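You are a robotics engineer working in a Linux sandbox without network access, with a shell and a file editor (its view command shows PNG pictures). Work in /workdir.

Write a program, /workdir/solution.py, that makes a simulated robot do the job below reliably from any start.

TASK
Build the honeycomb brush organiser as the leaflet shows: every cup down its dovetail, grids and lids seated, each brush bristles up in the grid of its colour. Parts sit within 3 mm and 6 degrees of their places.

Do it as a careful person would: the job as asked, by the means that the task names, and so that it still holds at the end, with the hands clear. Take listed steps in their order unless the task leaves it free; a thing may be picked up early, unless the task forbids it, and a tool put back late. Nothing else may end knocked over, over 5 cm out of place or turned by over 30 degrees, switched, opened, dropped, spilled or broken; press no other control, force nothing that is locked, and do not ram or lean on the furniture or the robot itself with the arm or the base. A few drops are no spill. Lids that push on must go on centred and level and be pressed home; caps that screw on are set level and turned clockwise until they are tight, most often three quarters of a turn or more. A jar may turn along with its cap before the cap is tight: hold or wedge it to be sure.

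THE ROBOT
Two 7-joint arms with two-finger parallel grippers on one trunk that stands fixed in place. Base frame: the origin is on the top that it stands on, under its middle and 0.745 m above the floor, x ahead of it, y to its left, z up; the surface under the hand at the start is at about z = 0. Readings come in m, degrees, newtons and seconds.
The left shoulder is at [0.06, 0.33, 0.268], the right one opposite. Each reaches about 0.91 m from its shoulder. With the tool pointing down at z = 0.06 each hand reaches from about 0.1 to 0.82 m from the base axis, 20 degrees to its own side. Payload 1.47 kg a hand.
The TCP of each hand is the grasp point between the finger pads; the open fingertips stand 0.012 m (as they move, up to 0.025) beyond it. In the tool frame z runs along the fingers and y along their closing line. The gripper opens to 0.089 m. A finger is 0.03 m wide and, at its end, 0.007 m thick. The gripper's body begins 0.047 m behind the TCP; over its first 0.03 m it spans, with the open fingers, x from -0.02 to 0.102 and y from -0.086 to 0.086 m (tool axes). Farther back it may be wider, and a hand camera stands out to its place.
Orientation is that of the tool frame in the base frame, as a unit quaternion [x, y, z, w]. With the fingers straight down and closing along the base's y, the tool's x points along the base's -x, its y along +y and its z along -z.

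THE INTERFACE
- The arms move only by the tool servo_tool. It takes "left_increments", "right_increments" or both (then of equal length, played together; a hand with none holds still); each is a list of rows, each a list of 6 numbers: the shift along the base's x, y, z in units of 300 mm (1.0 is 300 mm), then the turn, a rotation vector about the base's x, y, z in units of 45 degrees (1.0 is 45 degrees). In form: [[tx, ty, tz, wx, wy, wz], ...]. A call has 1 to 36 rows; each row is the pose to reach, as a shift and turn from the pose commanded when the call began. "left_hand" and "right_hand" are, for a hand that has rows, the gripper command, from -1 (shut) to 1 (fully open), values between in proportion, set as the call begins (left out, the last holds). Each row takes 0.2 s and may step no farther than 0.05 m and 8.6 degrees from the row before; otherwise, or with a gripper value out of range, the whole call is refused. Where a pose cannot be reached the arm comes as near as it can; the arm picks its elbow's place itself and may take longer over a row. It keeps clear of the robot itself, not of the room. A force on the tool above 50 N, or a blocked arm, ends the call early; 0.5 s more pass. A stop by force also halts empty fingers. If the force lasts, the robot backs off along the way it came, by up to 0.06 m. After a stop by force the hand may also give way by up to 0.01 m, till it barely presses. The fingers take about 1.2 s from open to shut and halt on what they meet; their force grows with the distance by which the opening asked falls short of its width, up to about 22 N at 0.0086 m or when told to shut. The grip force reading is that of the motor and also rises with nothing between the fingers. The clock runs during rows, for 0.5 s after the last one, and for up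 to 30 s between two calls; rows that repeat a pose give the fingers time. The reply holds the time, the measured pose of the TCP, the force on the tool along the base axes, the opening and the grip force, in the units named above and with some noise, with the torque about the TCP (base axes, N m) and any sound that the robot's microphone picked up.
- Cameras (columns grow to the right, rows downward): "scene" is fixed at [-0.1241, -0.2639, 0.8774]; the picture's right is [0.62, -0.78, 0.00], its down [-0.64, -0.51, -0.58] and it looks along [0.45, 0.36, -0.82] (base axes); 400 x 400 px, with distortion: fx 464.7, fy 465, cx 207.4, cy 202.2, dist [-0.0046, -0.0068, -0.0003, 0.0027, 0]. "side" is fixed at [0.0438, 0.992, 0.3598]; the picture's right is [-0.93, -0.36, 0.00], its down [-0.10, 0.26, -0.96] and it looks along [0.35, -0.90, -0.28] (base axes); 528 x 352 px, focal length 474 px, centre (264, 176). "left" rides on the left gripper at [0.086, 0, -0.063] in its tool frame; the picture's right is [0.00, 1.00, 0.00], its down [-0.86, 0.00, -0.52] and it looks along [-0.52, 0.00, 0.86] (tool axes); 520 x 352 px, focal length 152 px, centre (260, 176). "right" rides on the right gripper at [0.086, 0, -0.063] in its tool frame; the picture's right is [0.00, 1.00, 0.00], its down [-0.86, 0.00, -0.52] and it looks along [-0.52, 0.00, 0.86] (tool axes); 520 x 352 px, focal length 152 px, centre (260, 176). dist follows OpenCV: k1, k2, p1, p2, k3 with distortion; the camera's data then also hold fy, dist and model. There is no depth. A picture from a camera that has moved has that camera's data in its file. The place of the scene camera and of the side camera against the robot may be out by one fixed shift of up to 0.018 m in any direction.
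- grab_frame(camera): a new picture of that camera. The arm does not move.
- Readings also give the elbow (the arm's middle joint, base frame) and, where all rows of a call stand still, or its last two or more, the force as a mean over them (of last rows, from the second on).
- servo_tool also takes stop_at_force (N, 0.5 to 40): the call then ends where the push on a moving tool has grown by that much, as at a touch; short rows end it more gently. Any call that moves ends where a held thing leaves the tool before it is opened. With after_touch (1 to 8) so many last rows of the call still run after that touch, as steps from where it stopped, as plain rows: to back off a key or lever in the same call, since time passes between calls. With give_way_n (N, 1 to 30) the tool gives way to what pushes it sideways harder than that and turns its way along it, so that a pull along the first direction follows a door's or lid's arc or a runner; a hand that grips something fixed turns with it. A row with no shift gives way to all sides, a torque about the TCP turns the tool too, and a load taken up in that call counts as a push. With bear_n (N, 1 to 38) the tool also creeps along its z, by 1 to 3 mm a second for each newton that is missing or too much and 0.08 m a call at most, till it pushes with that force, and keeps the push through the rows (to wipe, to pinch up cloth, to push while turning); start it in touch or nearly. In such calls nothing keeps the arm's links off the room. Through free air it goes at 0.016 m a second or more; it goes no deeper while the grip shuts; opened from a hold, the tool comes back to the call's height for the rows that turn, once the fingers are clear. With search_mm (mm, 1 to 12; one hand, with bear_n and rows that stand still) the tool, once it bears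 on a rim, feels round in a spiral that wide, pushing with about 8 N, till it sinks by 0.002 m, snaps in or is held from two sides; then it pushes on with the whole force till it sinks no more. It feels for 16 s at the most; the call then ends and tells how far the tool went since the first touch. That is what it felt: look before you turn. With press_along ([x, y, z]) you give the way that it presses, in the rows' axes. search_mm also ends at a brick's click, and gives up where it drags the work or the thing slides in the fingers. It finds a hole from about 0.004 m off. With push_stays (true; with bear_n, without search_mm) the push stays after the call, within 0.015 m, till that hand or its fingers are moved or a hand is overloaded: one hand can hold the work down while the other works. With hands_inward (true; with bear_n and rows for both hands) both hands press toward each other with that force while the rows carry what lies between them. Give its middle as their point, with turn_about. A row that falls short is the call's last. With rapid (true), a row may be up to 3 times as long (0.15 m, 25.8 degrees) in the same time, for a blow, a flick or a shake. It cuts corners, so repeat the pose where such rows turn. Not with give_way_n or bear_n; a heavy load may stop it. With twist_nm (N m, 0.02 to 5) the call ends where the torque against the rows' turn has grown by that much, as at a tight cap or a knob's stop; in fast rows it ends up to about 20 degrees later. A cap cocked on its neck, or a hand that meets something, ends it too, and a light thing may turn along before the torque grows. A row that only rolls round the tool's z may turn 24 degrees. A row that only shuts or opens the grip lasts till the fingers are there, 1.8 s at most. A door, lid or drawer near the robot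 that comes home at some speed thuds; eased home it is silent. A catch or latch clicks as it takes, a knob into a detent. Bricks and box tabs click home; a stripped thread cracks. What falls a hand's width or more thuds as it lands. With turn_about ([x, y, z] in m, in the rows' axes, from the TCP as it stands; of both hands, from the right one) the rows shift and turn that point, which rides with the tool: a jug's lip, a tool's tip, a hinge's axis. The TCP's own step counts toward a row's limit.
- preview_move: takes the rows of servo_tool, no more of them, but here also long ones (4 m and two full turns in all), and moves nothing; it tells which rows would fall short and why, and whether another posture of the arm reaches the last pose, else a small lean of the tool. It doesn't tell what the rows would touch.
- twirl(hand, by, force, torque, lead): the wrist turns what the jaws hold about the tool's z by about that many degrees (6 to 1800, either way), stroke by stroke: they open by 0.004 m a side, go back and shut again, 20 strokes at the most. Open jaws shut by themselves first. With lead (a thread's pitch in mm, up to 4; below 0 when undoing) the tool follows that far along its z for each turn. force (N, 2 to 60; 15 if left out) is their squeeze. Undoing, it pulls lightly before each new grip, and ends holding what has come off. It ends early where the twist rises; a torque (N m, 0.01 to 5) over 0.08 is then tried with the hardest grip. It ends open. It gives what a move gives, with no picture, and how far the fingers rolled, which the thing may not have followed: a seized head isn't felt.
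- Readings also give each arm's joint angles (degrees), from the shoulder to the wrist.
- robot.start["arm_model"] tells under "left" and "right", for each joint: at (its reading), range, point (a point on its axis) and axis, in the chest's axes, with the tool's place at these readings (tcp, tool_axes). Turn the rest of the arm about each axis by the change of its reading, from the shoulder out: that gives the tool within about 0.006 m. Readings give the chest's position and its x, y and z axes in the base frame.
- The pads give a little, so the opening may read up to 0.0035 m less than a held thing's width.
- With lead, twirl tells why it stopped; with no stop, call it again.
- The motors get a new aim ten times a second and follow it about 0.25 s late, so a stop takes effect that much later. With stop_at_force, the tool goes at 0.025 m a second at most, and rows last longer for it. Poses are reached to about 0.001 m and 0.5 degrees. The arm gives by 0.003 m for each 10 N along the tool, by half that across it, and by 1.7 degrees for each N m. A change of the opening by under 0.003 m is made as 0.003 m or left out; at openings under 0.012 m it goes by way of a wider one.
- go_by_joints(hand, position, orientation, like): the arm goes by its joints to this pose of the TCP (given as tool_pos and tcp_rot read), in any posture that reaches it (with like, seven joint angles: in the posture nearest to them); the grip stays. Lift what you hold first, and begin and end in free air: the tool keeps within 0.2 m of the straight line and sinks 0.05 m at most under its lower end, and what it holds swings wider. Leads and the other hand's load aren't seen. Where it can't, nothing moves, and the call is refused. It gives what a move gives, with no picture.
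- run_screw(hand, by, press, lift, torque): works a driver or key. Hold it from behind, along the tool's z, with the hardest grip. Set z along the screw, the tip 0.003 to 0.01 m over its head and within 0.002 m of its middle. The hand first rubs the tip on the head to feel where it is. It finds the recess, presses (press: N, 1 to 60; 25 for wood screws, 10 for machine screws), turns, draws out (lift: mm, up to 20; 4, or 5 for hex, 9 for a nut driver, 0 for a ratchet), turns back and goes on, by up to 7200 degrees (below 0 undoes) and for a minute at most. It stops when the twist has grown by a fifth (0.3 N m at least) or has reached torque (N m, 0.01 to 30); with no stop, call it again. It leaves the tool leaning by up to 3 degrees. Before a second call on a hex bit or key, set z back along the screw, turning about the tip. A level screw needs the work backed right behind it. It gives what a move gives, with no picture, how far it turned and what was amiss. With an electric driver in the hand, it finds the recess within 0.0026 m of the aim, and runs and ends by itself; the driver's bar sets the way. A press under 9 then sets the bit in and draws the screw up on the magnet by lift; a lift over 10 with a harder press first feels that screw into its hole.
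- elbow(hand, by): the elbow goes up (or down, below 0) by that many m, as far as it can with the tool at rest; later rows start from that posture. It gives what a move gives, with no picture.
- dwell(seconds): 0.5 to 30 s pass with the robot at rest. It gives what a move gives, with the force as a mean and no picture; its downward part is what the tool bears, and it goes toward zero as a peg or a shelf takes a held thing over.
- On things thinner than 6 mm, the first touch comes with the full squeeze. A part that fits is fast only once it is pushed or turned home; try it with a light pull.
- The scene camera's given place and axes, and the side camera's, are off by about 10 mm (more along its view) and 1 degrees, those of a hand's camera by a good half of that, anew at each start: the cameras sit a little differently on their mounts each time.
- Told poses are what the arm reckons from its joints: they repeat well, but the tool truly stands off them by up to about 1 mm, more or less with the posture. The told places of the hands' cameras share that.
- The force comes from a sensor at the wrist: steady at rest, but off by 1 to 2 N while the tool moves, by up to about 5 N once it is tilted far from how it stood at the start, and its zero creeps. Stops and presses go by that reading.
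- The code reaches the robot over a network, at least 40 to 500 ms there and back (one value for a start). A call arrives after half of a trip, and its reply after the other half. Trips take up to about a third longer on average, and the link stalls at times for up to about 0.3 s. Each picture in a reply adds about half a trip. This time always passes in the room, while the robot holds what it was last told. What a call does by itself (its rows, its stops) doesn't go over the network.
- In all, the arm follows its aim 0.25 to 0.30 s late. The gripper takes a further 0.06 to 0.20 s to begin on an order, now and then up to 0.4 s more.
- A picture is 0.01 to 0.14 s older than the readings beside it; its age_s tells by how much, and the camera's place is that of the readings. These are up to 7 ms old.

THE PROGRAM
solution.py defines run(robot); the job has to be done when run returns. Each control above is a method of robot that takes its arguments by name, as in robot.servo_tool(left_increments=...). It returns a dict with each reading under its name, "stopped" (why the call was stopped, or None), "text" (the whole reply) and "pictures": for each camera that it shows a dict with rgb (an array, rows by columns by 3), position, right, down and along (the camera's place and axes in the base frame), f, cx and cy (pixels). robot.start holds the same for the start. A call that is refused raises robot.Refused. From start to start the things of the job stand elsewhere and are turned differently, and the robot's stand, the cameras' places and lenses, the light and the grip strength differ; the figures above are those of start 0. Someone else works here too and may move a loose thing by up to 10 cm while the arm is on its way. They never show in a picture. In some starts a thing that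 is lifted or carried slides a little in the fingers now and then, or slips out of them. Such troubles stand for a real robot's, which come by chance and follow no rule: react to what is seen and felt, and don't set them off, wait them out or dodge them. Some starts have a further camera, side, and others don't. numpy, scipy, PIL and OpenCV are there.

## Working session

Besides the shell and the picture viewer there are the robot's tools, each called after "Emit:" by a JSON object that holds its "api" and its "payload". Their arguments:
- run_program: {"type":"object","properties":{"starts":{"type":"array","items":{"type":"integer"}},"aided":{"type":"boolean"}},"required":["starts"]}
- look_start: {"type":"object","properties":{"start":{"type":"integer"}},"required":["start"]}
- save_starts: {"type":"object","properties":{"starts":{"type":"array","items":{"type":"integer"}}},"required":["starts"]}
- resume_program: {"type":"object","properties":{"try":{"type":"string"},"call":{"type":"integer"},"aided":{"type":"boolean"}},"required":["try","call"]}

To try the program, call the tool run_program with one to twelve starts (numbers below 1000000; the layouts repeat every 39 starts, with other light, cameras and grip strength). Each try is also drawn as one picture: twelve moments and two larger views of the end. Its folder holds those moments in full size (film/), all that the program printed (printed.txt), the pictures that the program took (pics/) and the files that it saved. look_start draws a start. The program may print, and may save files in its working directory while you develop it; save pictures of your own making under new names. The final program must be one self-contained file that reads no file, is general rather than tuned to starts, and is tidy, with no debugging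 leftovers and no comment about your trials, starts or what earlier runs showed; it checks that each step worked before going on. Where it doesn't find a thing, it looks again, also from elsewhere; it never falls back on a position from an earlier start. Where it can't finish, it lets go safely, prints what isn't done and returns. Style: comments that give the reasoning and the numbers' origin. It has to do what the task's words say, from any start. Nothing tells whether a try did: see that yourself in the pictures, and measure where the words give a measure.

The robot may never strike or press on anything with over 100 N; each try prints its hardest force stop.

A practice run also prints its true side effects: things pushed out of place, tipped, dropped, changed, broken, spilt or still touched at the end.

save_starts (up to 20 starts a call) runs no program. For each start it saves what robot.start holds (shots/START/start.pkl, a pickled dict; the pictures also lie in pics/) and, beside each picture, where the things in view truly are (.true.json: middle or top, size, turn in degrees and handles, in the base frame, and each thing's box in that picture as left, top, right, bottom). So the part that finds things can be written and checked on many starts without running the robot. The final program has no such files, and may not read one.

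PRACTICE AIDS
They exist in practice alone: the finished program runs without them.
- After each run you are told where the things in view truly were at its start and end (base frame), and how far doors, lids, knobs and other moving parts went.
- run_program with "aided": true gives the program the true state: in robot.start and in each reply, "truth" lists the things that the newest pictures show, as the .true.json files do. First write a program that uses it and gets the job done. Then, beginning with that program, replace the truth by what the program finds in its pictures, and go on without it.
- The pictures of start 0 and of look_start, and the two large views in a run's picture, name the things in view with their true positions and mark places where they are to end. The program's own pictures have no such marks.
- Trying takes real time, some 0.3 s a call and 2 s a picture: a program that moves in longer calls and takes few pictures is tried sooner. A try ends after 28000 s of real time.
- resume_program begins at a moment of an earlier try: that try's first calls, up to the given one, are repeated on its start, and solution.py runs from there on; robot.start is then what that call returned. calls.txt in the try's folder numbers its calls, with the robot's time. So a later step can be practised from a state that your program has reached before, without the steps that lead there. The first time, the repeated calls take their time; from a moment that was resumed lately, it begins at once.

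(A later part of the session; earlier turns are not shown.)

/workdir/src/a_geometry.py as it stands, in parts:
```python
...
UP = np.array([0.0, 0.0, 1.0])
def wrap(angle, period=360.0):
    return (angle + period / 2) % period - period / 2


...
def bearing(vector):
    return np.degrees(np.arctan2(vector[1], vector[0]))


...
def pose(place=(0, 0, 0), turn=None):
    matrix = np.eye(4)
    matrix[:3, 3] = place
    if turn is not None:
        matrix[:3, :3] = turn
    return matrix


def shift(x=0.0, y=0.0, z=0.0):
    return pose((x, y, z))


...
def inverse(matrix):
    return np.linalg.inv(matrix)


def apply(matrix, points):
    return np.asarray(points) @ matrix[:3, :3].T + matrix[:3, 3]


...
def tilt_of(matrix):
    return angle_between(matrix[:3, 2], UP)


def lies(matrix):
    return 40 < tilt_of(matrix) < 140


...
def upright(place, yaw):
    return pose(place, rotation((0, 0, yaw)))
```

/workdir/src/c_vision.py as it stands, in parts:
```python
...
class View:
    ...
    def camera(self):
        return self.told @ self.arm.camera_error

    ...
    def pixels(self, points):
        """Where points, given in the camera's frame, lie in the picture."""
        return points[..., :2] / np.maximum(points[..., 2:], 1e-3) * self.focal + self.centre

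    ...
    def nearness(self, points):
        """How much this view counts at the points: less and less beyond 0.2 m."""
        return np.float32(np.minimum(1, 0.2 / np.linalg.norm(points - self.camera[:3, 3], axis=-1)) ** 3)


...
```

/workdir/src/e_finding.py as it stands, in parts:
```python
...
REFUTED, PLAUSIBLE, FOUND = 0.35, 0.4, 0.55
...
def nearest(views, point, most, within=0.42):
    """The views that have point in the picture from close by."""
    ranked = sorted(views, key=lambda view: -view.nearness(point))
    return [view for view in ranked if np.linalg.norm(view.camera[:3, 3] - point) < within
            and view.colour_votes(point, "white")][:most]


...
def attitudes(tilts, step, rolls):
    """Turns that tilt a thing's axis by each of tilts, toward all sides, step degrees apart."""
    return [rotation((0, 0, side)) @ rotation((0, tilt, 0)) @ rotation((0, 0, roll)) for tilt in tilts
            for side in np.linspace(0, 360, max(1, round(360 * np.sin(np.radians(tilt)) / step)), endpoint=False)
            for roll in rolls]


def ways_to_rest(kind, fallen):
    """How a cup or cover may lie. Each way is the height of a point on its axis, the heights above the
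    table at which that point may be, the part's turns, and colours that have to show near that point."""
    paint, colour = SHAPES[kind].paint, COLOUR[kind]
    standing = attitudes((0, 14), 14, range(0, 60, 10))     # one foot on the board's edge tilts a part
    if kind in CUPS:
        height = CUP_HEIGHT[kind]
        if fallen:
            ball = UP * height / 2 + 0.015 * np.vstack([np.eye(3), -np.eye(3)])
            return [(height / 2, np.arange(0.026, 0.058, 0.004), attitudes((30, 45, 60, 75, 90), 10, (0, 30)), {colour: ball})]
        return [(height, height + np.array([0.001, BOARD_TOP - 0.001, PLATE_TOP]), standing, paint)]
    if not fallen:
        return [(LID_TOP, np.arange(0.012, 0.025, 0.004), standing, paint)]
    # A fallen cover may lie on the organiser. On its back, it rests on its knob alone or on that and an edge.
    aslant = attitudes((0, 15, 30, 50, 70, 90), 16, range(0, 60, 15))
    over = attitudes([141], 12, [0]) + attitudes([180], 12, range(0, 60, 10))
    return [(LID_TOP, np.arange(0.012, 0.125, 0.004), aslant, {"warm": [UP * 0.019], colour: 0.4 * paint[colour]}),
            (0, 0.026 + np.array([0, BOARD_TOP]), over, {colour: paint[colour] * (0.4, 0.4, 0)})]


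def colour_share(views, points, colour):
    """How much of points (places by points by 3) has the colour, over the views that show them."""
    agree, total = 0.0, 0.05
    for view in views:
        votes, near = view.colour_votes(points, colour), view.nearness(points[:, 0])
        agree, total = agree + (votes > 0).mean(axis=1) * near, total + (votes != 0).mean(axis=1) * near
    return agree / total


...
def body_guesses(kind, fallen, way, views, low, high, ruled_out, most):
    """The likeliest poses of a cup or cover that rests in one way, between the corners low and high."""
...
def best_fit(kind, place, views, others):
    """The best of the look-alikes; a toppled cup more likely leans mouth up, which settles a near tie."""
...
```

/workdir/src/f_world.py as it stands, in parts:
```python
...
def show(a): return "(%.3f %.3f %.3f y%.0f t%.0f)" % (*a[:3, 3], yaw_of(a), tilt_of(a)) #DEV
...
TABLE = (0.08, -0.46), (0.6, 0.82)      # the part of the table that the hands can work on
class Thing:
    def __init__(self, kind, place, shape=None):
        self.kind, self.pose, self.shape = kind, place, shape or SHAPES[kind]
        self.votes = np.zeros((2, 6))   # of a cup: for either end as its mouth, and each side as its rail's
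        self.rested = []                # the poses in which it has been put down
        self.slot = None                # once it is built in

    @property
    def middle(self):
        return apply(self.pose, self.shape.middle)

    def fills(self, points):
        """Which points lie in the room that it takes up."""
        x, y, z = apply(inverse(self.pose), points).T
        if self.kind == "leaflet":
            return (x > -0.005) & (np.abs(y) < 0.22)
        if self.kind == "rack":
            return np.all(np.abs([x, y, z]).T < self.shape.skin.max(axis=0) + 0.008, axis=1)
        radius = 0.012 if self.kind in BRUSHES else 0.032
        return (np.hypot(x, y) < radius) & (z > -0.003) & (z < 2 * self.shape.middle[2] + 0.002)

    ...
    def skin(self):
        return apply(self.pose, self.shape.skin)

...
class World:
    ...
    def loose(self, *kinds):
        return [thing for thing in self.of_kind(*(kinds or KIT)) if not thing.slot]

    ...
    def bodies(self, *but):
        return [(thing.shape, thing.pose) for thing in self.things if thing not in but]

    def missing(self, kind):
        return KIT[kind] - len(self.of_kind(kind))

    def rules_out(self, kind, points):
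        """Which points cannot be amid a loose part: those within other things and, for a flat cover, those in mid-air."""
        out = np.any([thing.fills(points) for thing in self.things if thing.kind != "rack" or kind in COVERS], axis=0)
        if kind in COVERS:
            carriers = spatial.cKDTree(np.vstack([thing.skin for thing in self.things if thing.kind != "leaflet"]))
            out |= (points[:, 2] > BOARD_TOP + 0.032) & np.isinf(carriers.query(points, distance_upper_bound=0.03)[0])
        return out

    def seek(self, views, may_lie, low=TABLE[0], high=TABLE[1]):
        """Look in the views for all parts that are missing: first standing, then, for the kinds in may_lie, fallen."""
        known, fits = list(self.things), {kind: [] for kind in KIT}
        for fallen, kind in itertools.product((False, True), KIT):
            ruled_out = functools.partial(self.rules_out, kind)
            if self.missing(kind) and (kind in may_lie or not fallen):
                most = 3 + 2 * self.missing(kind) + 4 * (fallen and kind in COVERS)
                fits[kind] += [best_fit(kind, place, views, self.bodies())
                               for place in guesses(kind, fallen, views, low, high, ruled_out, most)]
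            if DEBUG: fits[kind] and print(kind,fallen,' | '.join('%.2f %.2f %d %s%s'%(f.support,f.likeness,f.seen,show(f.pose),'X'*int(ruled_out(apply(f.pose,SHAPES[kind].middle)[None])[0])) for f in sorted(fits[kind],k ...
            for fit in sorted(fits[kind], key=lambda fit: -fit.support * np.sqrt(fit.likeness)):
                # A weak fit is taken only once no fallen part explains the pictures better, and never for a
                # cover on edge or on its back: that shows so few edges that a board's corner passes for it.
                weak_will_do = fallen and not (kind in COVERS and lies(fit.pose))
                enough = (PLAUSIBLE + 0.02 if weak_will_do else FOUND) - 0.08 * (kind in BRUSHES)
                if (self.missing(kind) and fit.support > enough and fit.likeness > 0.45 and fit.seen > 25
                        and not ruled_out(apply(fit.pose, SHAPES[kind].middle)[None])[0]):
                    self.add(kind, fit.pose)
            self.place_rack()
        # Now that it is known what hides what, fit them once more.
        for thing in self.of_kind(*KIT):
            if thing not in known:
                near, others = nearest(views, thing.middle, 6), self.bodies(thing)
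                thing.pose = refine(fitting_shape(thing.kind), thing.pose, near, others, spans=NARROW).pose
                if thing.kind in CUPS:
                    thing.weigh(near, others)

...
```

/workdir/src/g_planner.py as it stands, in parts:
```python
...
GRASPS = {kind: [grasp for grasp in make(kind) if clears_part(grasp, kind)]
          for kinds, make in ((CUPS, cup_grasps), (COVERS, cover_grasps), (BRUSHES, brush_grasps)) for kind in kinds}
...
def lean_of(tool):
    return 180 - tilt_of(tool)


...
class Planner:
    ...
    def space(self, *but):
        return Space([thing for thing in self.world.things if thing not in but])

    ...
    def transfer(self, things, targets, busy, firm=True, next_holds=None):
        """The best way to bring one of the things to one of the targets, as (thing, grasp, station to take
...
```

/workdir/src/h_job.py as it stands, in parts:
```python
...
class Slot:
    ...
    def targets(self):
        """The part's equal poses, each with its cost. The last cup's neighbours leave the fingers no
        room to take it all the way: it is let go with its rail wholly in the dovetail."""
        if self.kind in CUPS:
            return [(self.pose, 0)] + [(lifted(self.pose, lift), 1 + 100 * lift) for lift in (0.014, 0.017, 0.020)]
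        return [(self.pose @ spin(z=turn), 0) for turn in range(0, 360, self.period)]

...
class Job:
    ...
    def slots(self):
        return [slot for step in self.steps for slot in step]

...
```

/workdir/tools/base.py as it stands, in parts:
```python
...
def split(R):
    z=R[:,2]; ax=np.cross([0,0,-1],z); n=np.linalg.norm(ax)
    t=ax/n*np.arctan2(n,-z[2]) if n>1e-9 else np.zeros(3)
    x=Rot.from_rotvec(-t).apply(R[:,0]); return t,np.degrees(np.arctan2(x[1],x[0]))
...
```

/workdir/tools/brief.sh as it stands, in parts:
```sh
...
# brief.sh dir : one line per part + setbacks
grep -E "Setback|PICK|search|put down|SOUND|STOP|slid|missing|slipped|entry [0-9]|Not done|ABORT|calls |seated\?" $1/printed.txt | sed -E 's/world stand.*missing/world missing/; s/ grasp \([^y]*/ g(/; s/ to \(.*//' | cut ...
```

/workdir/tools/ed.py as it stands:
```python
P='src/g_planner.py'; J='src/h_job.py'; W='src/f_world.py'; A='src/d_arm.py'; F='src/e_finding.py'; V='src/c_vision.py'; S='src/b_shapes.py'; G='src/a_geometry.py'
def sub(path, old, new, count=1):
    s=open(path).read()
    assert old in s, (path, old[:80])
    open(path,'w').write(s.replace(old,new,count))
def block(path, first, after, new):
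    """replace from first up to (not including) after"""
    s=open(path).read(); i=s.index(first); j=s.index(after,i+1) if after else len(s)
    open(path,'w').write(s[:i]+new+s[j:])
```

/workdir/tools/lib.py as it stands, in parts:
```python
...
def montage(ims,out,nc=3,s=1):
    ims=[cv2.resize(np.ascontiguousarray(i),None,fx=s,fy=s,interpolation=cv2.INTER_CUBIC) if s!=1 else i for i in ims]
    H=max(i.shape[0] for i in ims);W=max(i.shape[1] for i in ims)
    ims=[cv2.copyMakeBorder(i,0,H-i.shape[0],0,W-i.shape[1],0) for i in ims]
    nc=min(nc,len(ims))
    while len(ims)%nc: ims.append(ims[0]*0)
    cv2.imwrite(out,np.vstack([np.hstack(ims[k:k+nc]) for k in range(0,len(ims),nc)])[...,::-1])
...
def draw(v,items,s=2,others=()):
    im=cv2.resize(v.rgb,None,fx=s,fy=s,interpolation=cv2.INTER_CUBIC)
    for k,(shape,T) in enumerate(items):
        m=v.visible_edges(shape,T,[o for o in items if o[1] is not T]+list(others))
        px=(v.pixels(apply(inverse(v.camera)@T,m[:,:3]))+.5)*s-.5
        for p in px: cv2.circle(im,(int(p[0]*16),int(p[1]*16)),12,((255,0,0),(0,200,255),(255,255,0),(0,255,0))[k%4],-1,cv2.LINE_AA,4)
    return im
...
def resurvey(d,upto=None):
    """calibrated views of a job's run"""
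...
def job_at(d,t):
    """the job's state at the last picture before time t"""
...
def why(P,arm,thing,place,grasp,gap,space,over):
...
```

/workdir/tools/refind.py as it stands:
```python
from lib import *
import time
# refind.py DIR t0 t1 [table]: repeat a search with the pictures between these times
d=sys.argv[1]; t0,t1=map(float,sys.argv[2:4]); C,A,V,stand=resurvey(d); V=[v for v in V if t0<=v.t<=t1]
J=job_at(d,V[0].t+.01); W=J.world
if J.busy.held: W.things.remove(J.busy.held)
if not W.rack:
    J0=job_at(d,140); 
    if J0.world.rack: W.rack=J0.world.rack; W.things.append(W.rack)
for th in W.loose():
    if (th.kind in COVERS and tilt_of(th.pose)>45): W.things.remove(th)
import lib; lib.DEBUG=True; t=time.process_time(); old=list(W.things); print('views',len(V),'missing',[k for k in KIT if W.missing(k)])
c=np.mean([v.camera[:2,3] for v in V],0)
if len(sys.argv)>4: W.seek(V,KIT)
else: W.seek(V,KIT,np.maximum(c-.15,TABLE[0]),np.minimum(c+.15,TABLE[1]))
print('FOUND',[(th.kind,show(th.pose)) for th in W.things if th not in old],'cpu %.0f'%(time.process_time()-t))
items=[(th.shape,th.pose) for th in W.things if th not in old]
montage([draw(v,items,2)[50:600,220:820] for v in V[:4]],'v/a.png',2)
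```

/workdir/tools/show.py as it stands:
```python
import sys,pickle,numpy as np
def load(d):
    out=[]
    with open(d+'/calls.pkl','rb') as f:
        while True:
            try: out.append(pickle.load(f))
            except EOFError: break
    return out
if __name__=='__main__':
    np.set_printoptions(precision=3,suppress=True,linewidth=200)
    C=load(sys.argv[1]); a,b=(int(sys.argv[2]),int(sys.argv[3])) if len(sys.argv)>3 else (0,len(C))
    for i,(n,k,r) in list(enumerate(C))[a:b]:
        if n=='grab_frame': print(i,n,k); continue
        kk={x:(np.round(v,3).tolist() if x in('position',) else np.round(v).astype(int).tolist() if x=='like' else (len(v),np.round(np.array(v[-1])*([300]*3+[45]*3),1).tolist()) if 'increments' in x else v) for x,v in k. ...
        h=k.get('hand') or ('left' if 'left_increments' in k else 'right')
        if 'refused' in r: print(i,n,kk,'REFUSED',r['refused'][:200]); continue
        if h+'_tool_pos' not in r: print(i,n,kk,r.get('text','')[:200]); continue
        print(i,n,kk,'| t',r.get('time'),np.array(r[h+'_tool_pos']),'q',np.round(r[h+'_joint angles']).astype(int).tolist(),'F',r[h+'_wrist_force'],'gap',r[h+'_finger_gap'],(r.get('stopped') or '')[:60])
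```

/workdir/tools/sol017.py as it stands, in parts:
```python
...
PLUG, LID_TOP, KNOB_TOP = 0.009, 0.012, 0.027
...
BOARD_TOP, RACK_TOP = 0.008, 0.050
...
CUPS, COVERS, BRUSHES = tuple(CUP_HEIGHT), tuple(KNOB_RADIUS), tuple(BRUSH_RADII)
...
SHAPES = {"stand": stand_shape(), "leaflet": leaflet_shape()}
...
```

```bash
cd /workdir && ./py - <<'EOF'
from ed import *
sub(W,'''                # A weak fit is taken only once no fallen part explains the pictures better, and never for a
                # cover on edge or on its back: that shows so few edges that a board's corner passes for it.
                weak_will_do = fallen and not (kind in COVERS and lies(fit.pose))
                enough = (PLAUSIBLE + 0.02 if weak_will_do else FOUND) - 0.08 * (kind in BRUSHES)
                if (self.missing(kind) and fit.support > enough and fit.likeness > 0.45 and fit.seen > 25
''','''                # A weak fit is taken only once no fallen part explains the pictures better, and never for a
                # tipped cover: that shows so few edges that a board's corner may pass for it.
                tipped = kind in COVERS and tilt_of(fit.pose) > 40
                enough = (PLAUSIBLE + 0.02 if fallen and not tipped else FOUND) - 0.08 * (kind in BRUSHES)
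                if (self.missing(kind) and fit.support > enough and fit.likeness > 0.45 and fit.seen > 25 + 35 * tipped
''')
EOF
./py - <<'EOF'
from lib import *
J=job_at('runs/024_start13',952); W=J.world; P=J.planner
th=min(W.loose('lid'),key=lambda t:t.pose[0,3]); print(show(th.pose)); sp=P.space(th)
for arm in J.arms:
  for over in (False,True):
    print(arm.name,over)
    for g in GRASPS['lid']:
        T=th.pose@g.tool
        if lean_of(T)<60:
            w=why(P,arm,th,th.pose,g,g.opening,sp,over)
            import re
            best=max([min(int(x) if x.lstrip('-').isdigit() else -99 for x in m.split('/')) for m in re.findall(r':(\S+)',w)],default=-999)
            if best>-25: print('   side %.0f lean %.0f'%(bearing(T[:3,0]),lean_of(T)),w[:150])
EOF
```

```text
(0.442 -0.078 0.058 y-179 t93)
left False
   side -180 lean 18 room 0.0 j0:18/25/25/25 j25:18/25/25/25 j-25:18/25/25/25 j55:18/25/25/25 j-55:-25/23/25/25
   side -180 lean 3 room 0.0 j0:25/25/25/25 j25:25/25/25/25 j-25:25/25/25/25 j55:25/25/25/25 j-55:-8/15/25/25
   side -180 lean 12 room 0.0 j0:25/25/17/8 j25:25/25/17/8 j-25:25/25/17/8 j55:25/25/17/8 j-55:20/25/17/8
   side 173 lean 32 room 0.0 j-25:25/lim/lim/lim j55:25/25/16/6 j-55:25/25/lim/lim
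   side 164 lean 39 room 0.0 j-25:25/lim/lim/lim j55:25/25/2/-6 j-55:25/25/lim/lim
   side -7 lean 34 room 0.0 j0:-4/25/25/25 j25:-4/25/25/25 j-25:-4/23/25/25 j55:-4/25/25/25 j-55:-68/-71/-24/-37
   side 0 lean 30 room 0.0 j0:7/25/25/25 j25:7/25/25/25 j-25:7/25/25/25 j55:7/25/25/25 j-55:-26/-22/-6/-1
   side 0 lean 18 room 0.0 j0:18/25/25/25 j25:18/25/25/25 j-25:18/25/25/25 j55:18/25/25/25 j-55:-25/23/25/25
   side 0 lean 3 room 0.0 j0:25/25/25/25 j25:25/25/25/25 j-25:25/25/25/25 j55:25/25/25/25 j-55:-8/15/25/25
   side 0 lean 12 room 0.0 j0:25/25/17/8 j25:25/25/17/8 j-25:25/25/17/8 j55:25/25/17/8 j-55:20/25/17/8
   side 8 lean 35 room 0.0 j-55:-1/25/25/25
   side 0 lean 31 room 0.0 j0:25/25/25/25 j25:25/25/25/25 j-25:25/25/25/25 j-55:25/25/25/25
   side -7 lean 32 room 0.0 j0:25/25/16/6 j25:25/25/16/6 j-25:25/25/16/6 j55:25/25/16/6 j-55:25/25/16/6
   side -16 lean 39 room 0.0 j0:25/25/2/-2 j25:25/25/2/-4 j-25:25/25/2/-1 j55:25/25/2/-6 j-55:25/25/2/-1
   side 173 lean 34 room 0.0 j0:-4/25/25/25 j25:-4/25/25/25 j-25:-4/23/25/25 j55:-4/25/25/25 j-55:-68/-71/-24/-37
   side -180 lean 30 room 0.0 j0:7/25/25/25 j25:7/25/25/25 j-25:7/25/25/25 j55:7/25/25/25 j-55:-26/-22/-6/-1
left True
   side -180 lean 18 room 0.0 j45:18/25/25/25 j-45:18/23/25/25 j20:18/25/25/25
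   side -172 lean 35 room 0.0 j-45:25/25/25/25 j-20:25/25/25/25
   side -180 lean 31 room 0.0 j45:25/lim/lim/lim j-45:25/25/9/11 j20:25/25/19/18 j-20:25/25/11/12
   side 173 lean 32 room 0.0 j-45:19/25/-11/-10 j20:25/25/-18/-23 j-20:20/25/-13/-18
   side 0 lean 18 room 0.0 j45:18/25/25/25 j-45:18/24/25/25 j20:18/25/25/25
   side 8 lean 35 room 0.0 j45:25/25/25/25 j-45:25/25/lim/lim j-20:25/25/lim/lim
   side 0 lean 31 room 0.0 j45:25/lim/lim/lim j-45:25/25/lim/lim j20:25/25/19/18 j-20:25/25/lim/lim
   side -7 lean 32 room 0.0 j-45:19/25/lim/lim j20:25/25/-18/-23
right False
   side -180 lean 18 room 0.0 j0:18/25/25/25 j25:18/25/25/25 j-25:18/25/25/25 j55:18/25/25/25 j-55:18/25/25/25
   side -180 lean 3 room 0.0 j0:25/25/25/25 j25:25/25/25/25 j-25:25/25/25/25 j55:25/25/25/25 j-55:25/25/25/25
   side -180 lean 12 room 0.0 j0:25/25/17/8 j25:25/25/17/8 j-25:25/25/17/8 j55:25/25/17/8
   side -172 lean 35 room 0.0 j0:25/25/25/25 j25:25/25/25/25 j-25:25/25/25/25 j55:25/25/25/25 j-55:13/25/25/25
   side -180 lean 31 room 0.0 j0:25/25/25/25 j25:25/25/25/25 j-25:25/25/25/25 j55:25/25/25/25 j-55:8/12/25/25
   side 173 lean 32 room 0.0 j0:25/25/16/6 j25:25/25/16/6 j-25:25/25/16/6 j55:25/25/16/6 j-55:24/25/16/6
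   side 164 lean 39 room 0.0 j0:25/25/0/-20 j25:25/25/-7/-27 j-25:25/25/2/-13 j55:25/25/-18/-38 j-55:25/25/2/-7
   side 0 lean 59 room 0.0 j0:25/25/25/25 j25:25/25/25/25 j-25:25/25/25/25 j55:25/25/25/25 j-55:25/25/25/25
   side 13 lean 60 room 0.0 j0:25/25/25/25 j25:25/25/25/25 j-25:25/25/25/25 j55:25/25/25/25 j-55:25/25/25/25
   side -7 lean 34 room 0.0 j-25:-4/25/25/25 j-55:-4/25/25/25
   side 0 lean 30 room 0.0 j0:7/25/25/25 j25:7/25/25/25 j-25:7/25/25/25 j55:7/25/25/25 j-55:7/25/25/25
   side 8 lean 31 room 0.0 j0:25/25/14/5 j25:25/25/14/5 j-25:25/25/14/5 j55:25/25/14/5 j-55:25/25/14/5
   side 16 lean 39 room 0.0 j0:25/25/-0/-3 j25:25/25/-0/-3 j-25:25/25/-0/-3 j55:25/25/-0/-3 j-55:25/25/-0/-4
   side 25 lean 49 room 0.0 j0:25/2/-15/-33 j25:25/2/-11/-28 j-25:25/2/-18/-34 j55:25/2/-15/-15 j-55:25/2/-22/-34
   side 0 lean 18 room 0.0 j0:18/25/25/25 j25:18/25/25/25 j-25:18/25/25/25 j55:18/25/25/25 j-55:18/25/25/25
   side 0 lean 3 room 0.0 j0:25/25/25/25 j25:25/25/25/25 j-25:25/25/25/25 j55:25/25/25/25 j-55:25/25/25/25
   side 0 lean 12 room 0.0 j0:25/25/17/8 j25:25/25/17/8 j-25:25/25/17/8 j55:25/25/17/8 j-55:25/25/17/8
   side 8 lean 35 room 0.0 j0:25/25/25/25 j25:25/25/25/25 j-25:25/25/25/25 j55:25/25/25/25 j-55:13/25/25/25
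   side 0 lean 31 room 0.0 j0:25/25/25/25 j25:25/25/25/25 j-25:25/25/25/25 j55:25/25/25/25 j-55:8/12/25/25
   side -7 lean 32 room 0.0 j0:25/25/16/6 j25:25/25/16/6 j-25:25/25/16/6 j55:25/25/16/6 j-55:24/25/16/6
   side -16 lean 39 room 0.0 j0:25/25/0/-20 j25:25/25/-7/-27 j-25:25/25/2/-13 j55:25/25/-18/-38 j-55:25/25/2/-7
   side -180 lean 59 room 0.0 j0:25/25/25/25 j25:25/25/25/25 j-25:25/25/25/25 j55:25/25/25/25 j-55:25/25/25/25
   side -167 lean 60 room 0.0 j0:25/25/25/25 j25:25/25/25/25 j-25:25/25/25/25 j55:25/25/25/25 j-55:25/25/25/25
   side -180 lean 30 room 0.0 j0:7/25/lim/lim j25:7/25/lim/lim j-25:7/25/lim/lim j55:7/25/25/25 j-55:7/25/lim/lim
   side -164 lean 39 room 0.0 j0:25/25/lim/lim j-25:25/25/lim/lim j55:25/lim/lim/lim j-55:25/25/-0/-4
   side -155 lean 49 room 0.0 j0:25/2/lim/lim j-25:25/2/lim/lim j55:25/2/-15/-12 j-55:25/2/-19/-31
right True
   side -180 lean 18 room 0.0 j45:18/25/25/25 j-45:18/lim/lim/lim j20:18/25/25/25
   side -180 lean 3 room 0.0 j45:25/25/25/25 j-45:25/25/14/17 j20:25/25/25/25 j-20:25/25/lim/lim
   side -172 lean 35 room 0.0 j45:25/25/lim/lim j20:25/25/25/25 j-20:25/25/25/25
   side 0 lean 59 room 0.0 j45:25/25/25/25 j20:25/25/25/25 j-20:25/25/25/25
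   side 13 lean 60 room 0.0 j45:25/25/25/25 j20:25/25/25/25 j-20:25/25/25/25
   side 0 lean 30 room 0.0 j-45:7/25/9/12 j20:7/25/lim/lim j-20:7/25/lim/11
   side 8 lean 31 room 0.0 j-45:25/25/-11/-9 j-20:25/25/lim/-15
   side 0 lean 18 room 0.0 j45:18/25/25/25 j-45:18/lim/lim/lim j20:18/25/25/25
   side 0 lean 3 room 0.0 j45:25/25/25/25 j20:25/25/25/25 j-20:25/25/lim/lim
   side 8 lean 35 room 0.0 j45:25/25/lim/lim j20:25/25/25/25 j-20:25/25/25/25
   side -180 lean 59 room 0.0 j45:25/25/25/25 j20:25/25/25/25 j-20:25/25/25/25
   side -167 lean 60 room 0.0 j45:25/25/25/25 j20:25/25/25/25 j-20:25/25/25/25
   side 173 lean 34 room 0.0 j-45:-4/25/25/25 j20:-4/25/25/25 j-20:-4/25/25/25
   side -180 lean 30 room 0.0 j-45:7/25/9/12 j20:7/25/8/10 j-20:7/25/8/11
   side -172 lean 31 room 0.0 j-45:25/25/-12/-9 j20:25/25/-17/-23 j-20:25/25/-15/-15
```

```bash
cd /workdir && ./py tools/refind.py runs/024_start13 586 597.5 | cut -c1-230;  ./py tools/refind.py runs/024_start13 745 848.5 table | cut -c1-230; ./py - <<'EOF'
from lib import *
J=job_at('runs/024_start13',952); W=J.world; P=J.planner
th=min(W.loose('lid'),key=lambda t:t.pose[0,3]); th.pose=upright((.118,.188,0),-8)
slot=[s for s in J.slots() if s.kind=='lid' and not s.thing][0]
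w=P.transfer([th],slot.targets(),J.busy); print('direct',w and (w[2].arm.name,w[2].joints.round()))
w=P.transfer([th],[(upright((.25,.05,0),y),0) for y in (0,15,30,45)],J.busy,False); print('rest',w and (w[2].arm.name,w[2].joints.round()))
EOF
```

```text
views 5 missing ['lid']
lid False 0.42 1.00 29 (0.356 0.122 -0.002 y178 t14)X | 0.37 0.38 40 (0.241 0.050 0.013 y-34 t11) | 0.28 0.52 127 (0.350 0.340 0.000 y172 t21) | 0.28 0.11 112 (0.378 0.283 0.006 y13 t8) | 0.19 0.52 106 (0.402 0.055 0.012 y9 t10)
lid True 0.55 0.23 30 (0.270 0.058 0.009 y-37 t51) | 0.53 0.08 29 (0.258 0.058 0.009 y-37 t51) | 0.44 0.48 57 (0.300 0.053 0.002 y-40 t54) | 0.43 0.47 50 (0.276 0.064 0.017 y-31 t51) | 0.43 0.26 45 (0.290 0.055 0.005 y-40 t55)
FOUND [] cpu 11
views 20 missing ['lid']
lid False 0.41 0.56 56 (0.296 0.134 -0.005 y75 t17) | 0.35 0.78 27 (0.197 0.819 0.003 y-108 t14) | 0.32 0.78 31 (0.201 0.810 0.011 y-106 t18) | 0.27 0.36 281 (0.140 0.213 0.013 y-101 t16) | 0.24 0.36 277 (0.133 0.205 0.001 y-90 t1
lid True 0.62 1.00 106 (0.537 0.295 0.036 y82 t143)X | 0.55 0.95 131 (0.537 0.392 0.033 y131 t143)X | 0.54 1.00 154 (0.520 0.289 0.022 y180 t132) | 0.53 0.44 98 (0.438 -0.114 0.066 y-151 t92) | 0.47 0.36 97 (0.437 -0.126 0.066 y-1
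FOUND [] cpu 40
direct ('left', array([ 49., -31.,  25., 177.,  17.,  49., -12.]))
rest ('left', array([ 49., -31.,  25., 177.,  17.,  49., -12.]))
```

View /workdir/v/a.png

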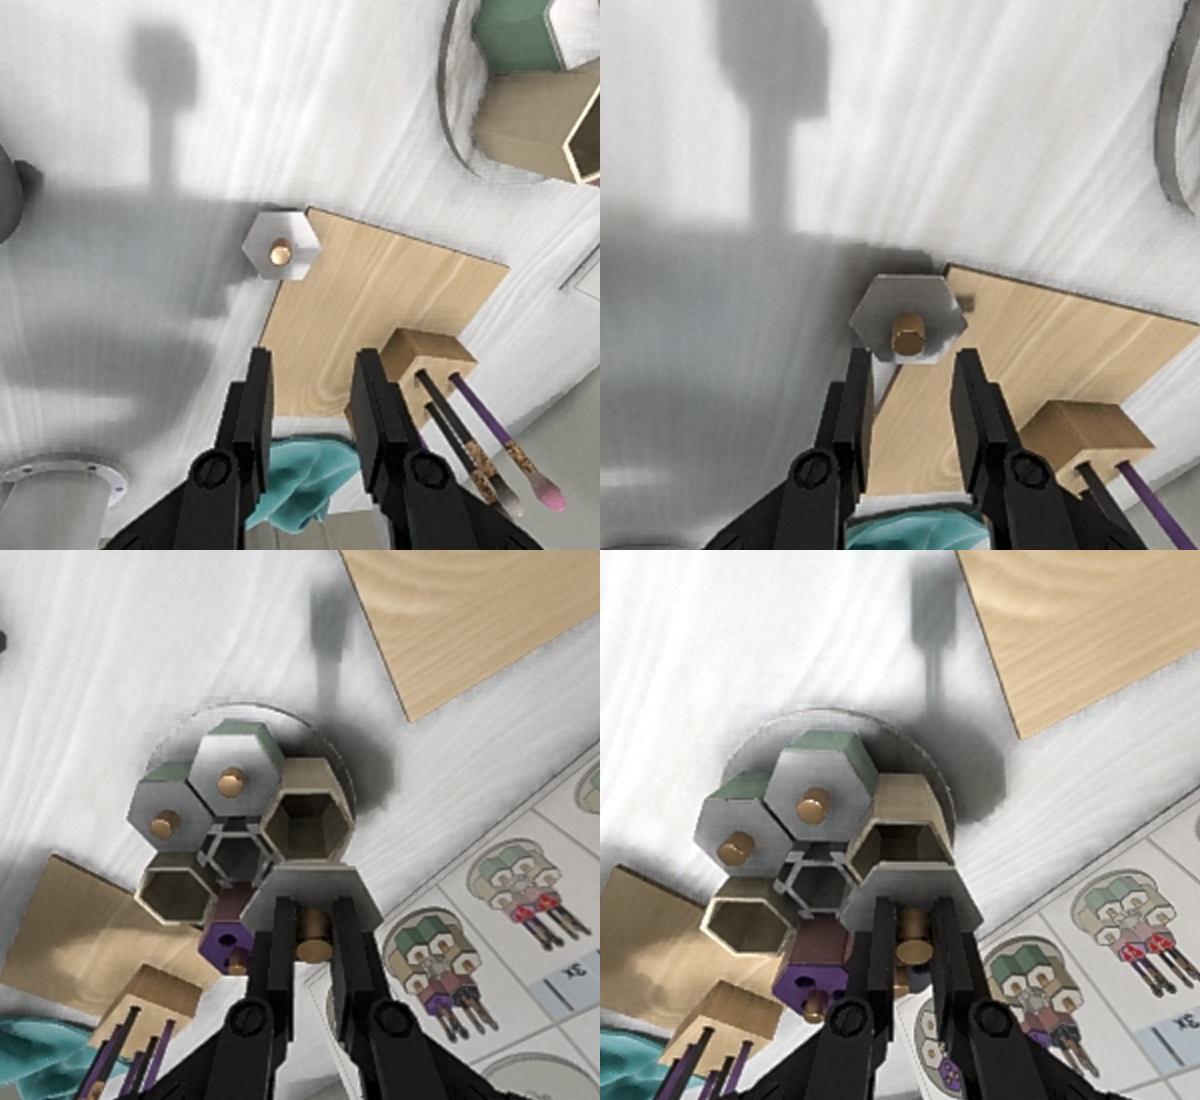

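```bash
cd /workdir && ./py - <<'EOF'
from lib import *
import lib
d='runs/024_start13'; C,A,V,stand=resurvey(d)
seen={}
for v in V:
    for t in C[v.n][2].get('truth') or ():
        if 'lid' in t['name'] and t['centre'][0]<.2: seen.setdefault((tuple(t['centre']),t['tilt'],t['yaw']),round(v.t))
print(seen)
V=[v for v in V if 790<=v.t<=848.5]; J=job_at(d,V[0].t+.01); W=J.world
P=upright((.118,.188,0),-8); f=best_fit('lid',P,V,W.bodies()); print(f.support,f.seen,f.likeness,show(f.pose))
for c,p in SHAPES['lid'].paint.items(): print(c,colour_share(V,apply(P,p)[None],c))
N=nearest(V,P[:3,3],4); print([(v.camera[:3,3].round(2),round(float(v.nearness(P[:3,3])),2)) for v in N])
ims=[]
for v in N:
    c=(v.pixels(apply(inverse(v.camera),P[:3,3][None]))[0]*3).astype(int); im=draw(v,[(SHAPES['lid'],P)],3)
    x0,y0=np.clip(c[0]-150,0,1560-300),np.clip(c[1]-120,0,1056-240); ims.append(im[y0:y0+240,x0:x0+300])
montage(ims,'v/a.png',4)
EOF
```

```text
{((0.164, 0.062, 0.014), 0, -98.0): 511, ((0.118, 0.188, 0.014), 142, -8.0): 587}
0.30301366009657654 169.10465041058714 0.058823529411764705 (0.113 0.186 -0.002 y-14 t7)
warm [0.]
white [0.857]
[(array([0.3 , 0.31, 0.23]), 0.24), (array([0.25, 0.2 , 0.3 ]), 0.23), (array([0.25, 0.36, 0.3 ]), 0.16)]
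```

View /workdir/v/a.png

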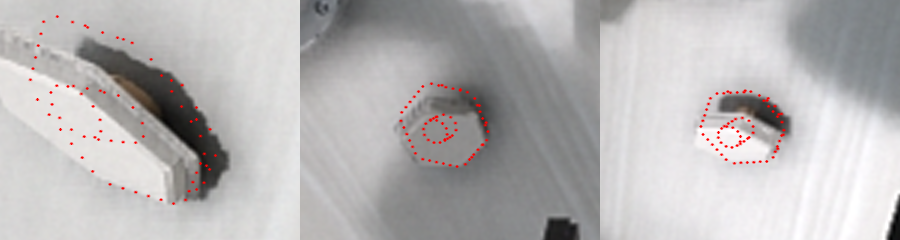

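```bash
cd /workdir && ./py - <<'EOF'
from ed import *
s=open(W).read()
a=s.index('    def fills'); b=s.index('    @property\n    def skin')
s=s[:a]+'''    def fills(self, points, margin=0.0):
        """Which points lie in the room that it takes up; for the leaflet and the rack, or within margin of that."""
        x, y, z = apply(inverse(self.pose), points).T
        if self.kind == "leaflet":
            return (x > -0.005 - margin) & (np.abs(y) < 0.22)
        if self.kind == "rack":
            return np.all(np.abs([x, y, z]).T < self.shape.skin.max(axis=0) + margin, axis=1)
        radius = 0.012 if self.kind in BRUSHES else 0.032
        return (np.hypot(x, y) < radius) & (z > -0.003) & (z < 2 * self.shape.middle[2] + 0.002)

'''+s[b:]
open(W,'w').write(s)
sub(W,'''        out = np.any([thing.fills(points) for thing in self.things if thing.kind != "rack" or kind in COVERS], axis=0)
''','''        margin = 0.008 * (kind in COVERS)
        out = np.any([thing.fills(points, margin) for thing in self.things if thing.kind != "rack" or margin], axis=0)
''')
EOF
./py - <<'EOF'
from lib import *
import lib
d='runs/024_start13'; C,A,V0,stand=resurvey(d)
op=lib.peaks
def pk(scores,places,apart,most):
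    r=op(scores,places,apart,most)
    if most>3: print('  ',' '.join('%.2f%s'%(scores[k],(places[k]*1000).round().astype(int).tolist()) for k in op(scores,places,apart,16)))
    return r
lib.peaks=pk
for t0,t1,lo,hi in ((790,848.5,*TABLE),(586,597.5,(.08,.0),(.4,.3))):
    V=[v for v in V0 if t0<=v.t<=t1]; J=job_at(d,V[0].t+.01); W=J.world; print(len(V))
    way=ways_to_rest('lid',True)[1]
    g=body_guesses('lid',True,way,V,np.array(lo),np.array(hi),functools.partial(W.rules_out,'lid'),9)
    fs=[best_fit('lid',pose((.118,.188,.0145),T)@shift(z=-.0135),V,W.bodies()) for T in way[2][:19]]
    f=max(fs,key=lambda f:f.support); print('true',f.support,f.seen,f.likeness,show(f.pose))
EOF
```

```text
15
   0.33[128, 187, 26] 0.25[134, 196, 34] 0.25[528, 295, 34] 0.25[426, -352, 26] 0.25[528, 313, 34] 0.25[519, 289, 26] 0.25[107, -313, 26] 0.25[119, 179, 26] 0.24[528, 385, 34] 0.24[107, 346, 26] 0.22[107, -322, 34] 0.22[89, -301, 26] 0.22[104, 331, 26] 0.21[101, 772, 34] 0.21[206, -397, 26] 0.20[510, 376, 34]
true 0.6434122228406336 106.45487921256782 0.9672131147540983 (0.119 0.179 0.023 y109 t142)
5
   0.38[125, 183, 26] 0.34[218, 24, 34] 0.32[137, 180, 34] 0.29[215, 15, 26] 0.29[110, 177, 26] 0.29[113, 300, 26] 0.29[122, 300, 34] 0.29[101, 291, 26] 0.27[104, 279, 34] 0.26[215, 6, 34] 0.25[83, 279, 34] 0.24[95, 279, 26] 0.22[382, 90, 26] 0.20[212, 249, 34] 0.20[80, 42, 34] 0.18[89, 9, 34]
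true 0.6705075531375425 112.54319094863195 1.0 (0.119 0.179 0.025 y108 t142)
```

```bash
cd /workdir && ./py - <<'EOF'
from lib import *
d='runs/024_start13'; C,A,V0,stand=resurvey(d)
for t0,t1,lo,hi in ((790,848.5,(.08,.1),(.2,.3)),(586,597.5,(.08,.1),(.2,.3))):
    V=[v for v in V0 if t0<=v.t<=t1]; J=job_at(d,V[0].t+.01); W=J.world
    way=ways_to_rest('lid',True)[1]
    g=body_guesses('lid',True,way,V,np.array(lo),np.array(hi),functools.partial(W.rules_out,'lid'),3)
    for p in g:
        f=best_fit('lid',p,V,W.bodies()); print(show(p),'axis %.0f'%bearing(p[:3,2]),'->',round(f.support,2),show(f.pose),'axis %.0f'%bearing(f.pose[:3,2]))
    fs=[best_fit('lid',pose((.118,.188,.0145),T)@shift(z=-.0135),V,W.bodies()) for T in way[2][:19]]
    f=max(fs,key=lambda f:f.support); print('true',f.support,show(f.pose),'axis %.0f'%bearing(f.pose[:3,2]),'roll',wrap(bearing(f.pose[:3,:3].T@-UP),60), 'middle',apply(f.pose,SHAPES['lid'].middle))
EOF
```

```text
(0.128 0.190 0.026 y116 t180) axis 0 -> 0.41 (0.124 0.188 0.024 y-77 t170) axis 138
(0.119 0.181 0.026 y95 t141) axis 95 -> 0.64 (0.119 0.179 0.023 y109 t142) axis 108
(0.137 0.193 0.034 y116 t180) axis 0 -> 0.42 (0.129 0.188 0.026 y6 t172) axis 176
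true 0.6434122228406336 (0.119 0.179 0.023 y109 t142) axis 108 roll -1.3261327137399839 middle [0.117 0.187 0.013]
(0.125 0.181 0.026 y106 t180) axis 0 -> 0.5 (0.118 0.183 0.015 y-132 t174) axis -68
(0.137 0.181 0.034 y171 t141) axis 171 -> 0.44 (0.131 0.182 0.031 y161 t142) axis 167
(0.113 0.300 0.026 y-19 t141) axis -19 -> 0.36 (0.114 0.299 0.026 y-9 t135) axis -17
true 0.6705075531375425 (0.119 0.179 0.025 y108 t142) axis 107 roll -1.0811578596066802 middle [0.116 0.187 0.014]
```

```bash
cd /workdir && ./py - <<'EOF'
from ed import *
sub(F,'''    # A fallen cover may lie on the organiser. On its back, it rests on its knob alone or on that and an edge.
    aslant = attitudes((0, 15, 30, 50, 70, 90), 16, range(0, 60, 15))
    over = attitudes([141], 12, [0]) + attitudes([180], 12, range(0, 60, 10))
''','''    # A fallen cover may lie on the organiser. On its back, it rests on its knob and an edge of its plate.
    aslant, over = attitudes((0, 15, 30, 50, 70, 90), 16, range(0, 60, 15)), attitudes([141], 9, [0])
''')
sub(F,'(0, 0.026 + np.array([0, BOARD_TOP]), over','(0, 0.025 + np.array([0, BOARD_TOP]), over')
EOF
./py tools/refind.py runs/024_start13 586 597.5 | tail -2| cut -c1-230;  ./py tools/refind.py runs/024_start13 790 848.5 table | tail -2| cut -c1-230; ./py tools/refind.py runs/024_start8 765 820.5 table | tail -2| cut -c1-230
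for s in 8 17; do grep -n " world\|INDUCED\|in sight" runs/024_start$s/printed.txt | sed -E 's/ world.*missing/ missing/' | cut -c1-70 | sed -n '/INDUCED black brush/,$p' | head -14; done
```

```text
lid True 0.55 0.23 30 (0.270 0.058 0.009 y-37 t51) | 0.53 0.08 29 (0.258 0.058 0.009 y-37 t51) | 0.44 0.48 57 (0.300 0.053 0.002 y-40 t54) | 0.43 0.47 50 (0.276 0.064 0.017 y-31 t51) | 0.43 0.26 45 (0.290 0.055 0.005 y-40 t55)
FOUND [] cpu 10
lid True 0.64 0.97 106 (0.120 0.179 0.023 y107 t142) | 0.56 0.35 76 (0.437 -0.117 0.069 y-149 t92) | 0.53 1.00 61 (0.096 -0.314 0.014 y27 t144) | 0.51 0.43 74 (0.437 -0.123 0.065 y-150 t91) | 0.47 1.00 58 (0.524 0.290 0.017 y180 t
FOUND [('lid', '(0.120 0.179 0.024 y107 t142)')] cpu 32
lid True 0.73 0.96 75 (0.360 -0.106 0.033 y-76 t142) | 0.60 0.73 91 (0.441 -0.190 0.064 y-132 t93) | 0.60 0.57 119 (0.441 -0.169 0.066 y-136 t93) | 0.58 0.70 75 (0.441 -0.198 0.072 y-162 t93) | 0.58 0.58 73 (0.441 -0.207 0.063 y-1
FOUND [('lid', '(0.360 -0.106 0.033 y-76 t142)')] cpu 33
480:INDUCED black brush 0.54 (0.439 0.035 0.343 y-114 t145)
488:1086 missing ['black brush']
519:INDUCED purple brush 0.71 (0.438 0.001 0.311 y84 t153)
527:1180 missing ['black brush']
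538:1216 missing ['black brush']
549:1278 missing ['black brush']
589:1392 missing ['black brush']
590:Setback: no black brush is in sight.
606:1470 missing ['black brush']
607:Setback: no black brush is in sight.
623:1544 missing []
695:1718 missing []
701:1753 missing []
708:1804 missing ['lid']
634:INDUCED black brush 0.47 (0.382 -0.032 0.326 y-138 t149)
643:1078 missing ['black brush']
682:INDUCED purple brush 0.31 (0.392 -0.178 0.321 y71 t147)
691:1174 missing ['black brush', 'purple brush']
728:1252 missing ['black brush', 'purple brush']
729:Setback: no black brush is in sight.
745:1324 missing ['black brush', 'purple brush']
746:Setback: no black brush is in sight.
762:1388 missing ['black brush', 'purple brush']
763:Setback: no black brush is in sight.
779:1462 missing ['black brush', 'purple brush']
780:Setback: no black brush is in sight.
796:1524 missing ['purple brush']
850:1674 missing []
```

```bash
cd /workdir && ./py - <<'EOF'
from ed import *
s=open(F).read()
a=s.index('    # A fallen cover may lie on the organiser'); b=s.index('def colour_share')
s=s[:a]+'''    # A fallen cover may lie on the organiser, stand on edge, or rest on its knob and an edge of its plate.
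    paint, rolls = {"warm": [UP * 0.019], colour: 0.4 * paint[colour]}, range(0, 60, 15)
    return [(LID_TOP, np.arange(0.012, 0.125, 0.004), attitudes((0, 15, 30, 50), 16, rolls), paint),
            (LID_TOP, np.arange(0.024, 0.038, 0.004), attitudes((70, 90), 16, rolls), paint),
            (0, 0.025 + np.array([0, BOARD_TOP]), attitudes([141], 9, [0]), {colour: paint[colour] * (1, 1, 0)})]


'''+s[b:]
open(F,'w').write(s)
sub(W,'''                most = 3 + 2 * self.missing(kind) + 4 * (fallen and kind in COVERS)
''','')
sub(W,'ruled_out, most)]','ruled_out, 3 + 2 * self.missing(kind))]')
EOF
./py tools/refind.py runs/024_start17 580 588.5 | tail -2 | cut -c1-200; ./py tools/refind.py runs/024_start8 765 820.5 table | tail -2| cut -c1-200; ./py tools/refind.py runs/024_start13 790 848.5 table | tail -2| cut -c1-200
./py tools/refind.py runs/024_start8 1075 1086.5 | cut -c1-260; ./py tools/refind.py runs/024_start17 1065 1078.5 | cut -c1-260;  ./py tools/refind.py runs/024_start17 1260 1324.5 table | cut -c1-260;  ./py - <<'EOF'
from lib import *
for s,t0 in((8,1070),(17,1060)):
    C=load('runs/024_start%d'%s); seen={}
    for n,k,r in C:
        for t in r.get('truth') or ():
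            if 'brush' in t['name'] and 'grid' not in t['name'] and t['tilt']>20 and t['centre'][2]<.1 and t0<r['time']<1550: seen.setdefault((t['name'][:6],tuple(t['centre']),t['tilt']),round(r['time']))
    print(s,list(seen.items())[:8])
EOF
```

```text
lid True 0.74 1.00 205 (0.183 0.078 0.062 y51 t6) | 0.55 0.30 84 (0.338 -0.046 0.017 y-27 t72) | 0.54 0.30 87 (0.329 -0.046 0.020 y-46 t72) | 0.52 0.28 90 (0.210 0.124 0.076 y59 t10) | 0.48 0.43 103 (
FOUND [('lid', '(0.183 0.078 0.062 y51 t6)')] cpu 6
lid True 0.73 0.96 75 (0.360 -0.106 0.033 y-76 t142) | 0.56 0.88 69 (0.358 -0.115 0.032 y-2 t154) | 0.51 0.53 130 (0.443 -0.133 0.031 y-142 t93)X | 0.44 0.65 123 (0.443 -0.120 0.030 y-154 t93) | 0.42 
FOUND [('lid', '(0.360 -0.106 0.033 y-76 t142)')] cpu 30
lid True 0.64 0.97 106 (0.120 0.179 0.023 y107 t142) | 0.53 1.00 61 (0.096 -0.314 0.014 y27 t144) | 0.47 1.00 58 (0.524 0.290 0.017 y180 t133)X | 0.45 0.62 135 (0.443 -0.033 0.034 y-171 t95) | 0.44 0.
FOUND [('lid', '(0.120 0.179 0.024 y107 t142)')] cpu 29
views 4 missing ['black brush', 'lid']
black brush False 0.35 0.04 97 (0.426 0.203 0.001 y-1 t3) | 0.32 0.04 96 (0.427 0.197 0.007 y1 t3) | 0.28 0.05 86 (0.399 0.210 0.013 y0 t2) | 0.17 0.14 72 (0.371 0.322 0.004 y0 t3) | 0.15 0.05 100 (0.383 0.307 0.006 y0 t0)
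lid False 0.39 1.00 7 (0.333 0.053 0.012 y88 t14) | 0.27 0.35 168 (0.423 0.295 0.002 y24 t13) | 0.26 0.39 172 (0.426 0.292 0.005 y-165 t17) | 0.25 0.38 161 (0.418 0.277 0.003 y-139 t32) | 0.22 1.00 9 (0.303 0.072 0.004 y37 t4)
black brush True 0.61 0.08 26 (0.594 0.002 0.039 y-1 t46)X | 0.56 0.08 33 (0.598 0.010 0.064 y2 t53) | 0.47 0.08 56 (0.609 0.010 0.083 y0 t76) | 0.42 0.04 100 (0.616 0.026 0.084 y-1 t85)X | 0.36 0.05 92 (0.610 0.042 0.073 y0 t67)
lid True 0.44 0.08 83 (0.353 0.280 0.017 y-46 t96) | 0.41 0.95 48 (0.464 0.121 0.013 y-160 t148) | 0.40 0.18 113 (0.294 0.281 0.026 y-53 t94) | 0.39 1.00 7 (0.333 0.053 0.012 y88 t14) | 0.39 0.35 123 (0.439 0.320 0.026 y-137 t92)
FOUND [] cpu 21
views 4 missing ['black brush']
black brush False 0.39 0.04 95 (0.293 0.145 0.011 y0 t2) | 0.35 0.08 54 (0.258 0.154 0.009 y-0 t3) | 0.29 0.05 99 (0.249 0.261 0.003 y-1 t1) | 0.26 0.05 97 (0.261 0.266 0.014 y1 t3) | 0.25 0.05 104 (0.265 0.241 0.009 y1 t6)
black brush True 0.43 0.08 33 (0.210 0.118 0.028 y0 t21) | 0.43 0.08 32 (0.207 0.123 0.008 y1 t19)X | 0.42 0.08 30 (0.207 0.119 0.019 y1 t20) | 0.41 0.05 56 (0.296 0.035 0.014 y-2 t9) | 0.39 0.04 95 (0.293 0.145 0.011 y0 t2)
FOUND [] cpu 16
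Still running in the background as job /tmp/bash_jobs.1000/f5c9b51150e7 (pid 12737).
```

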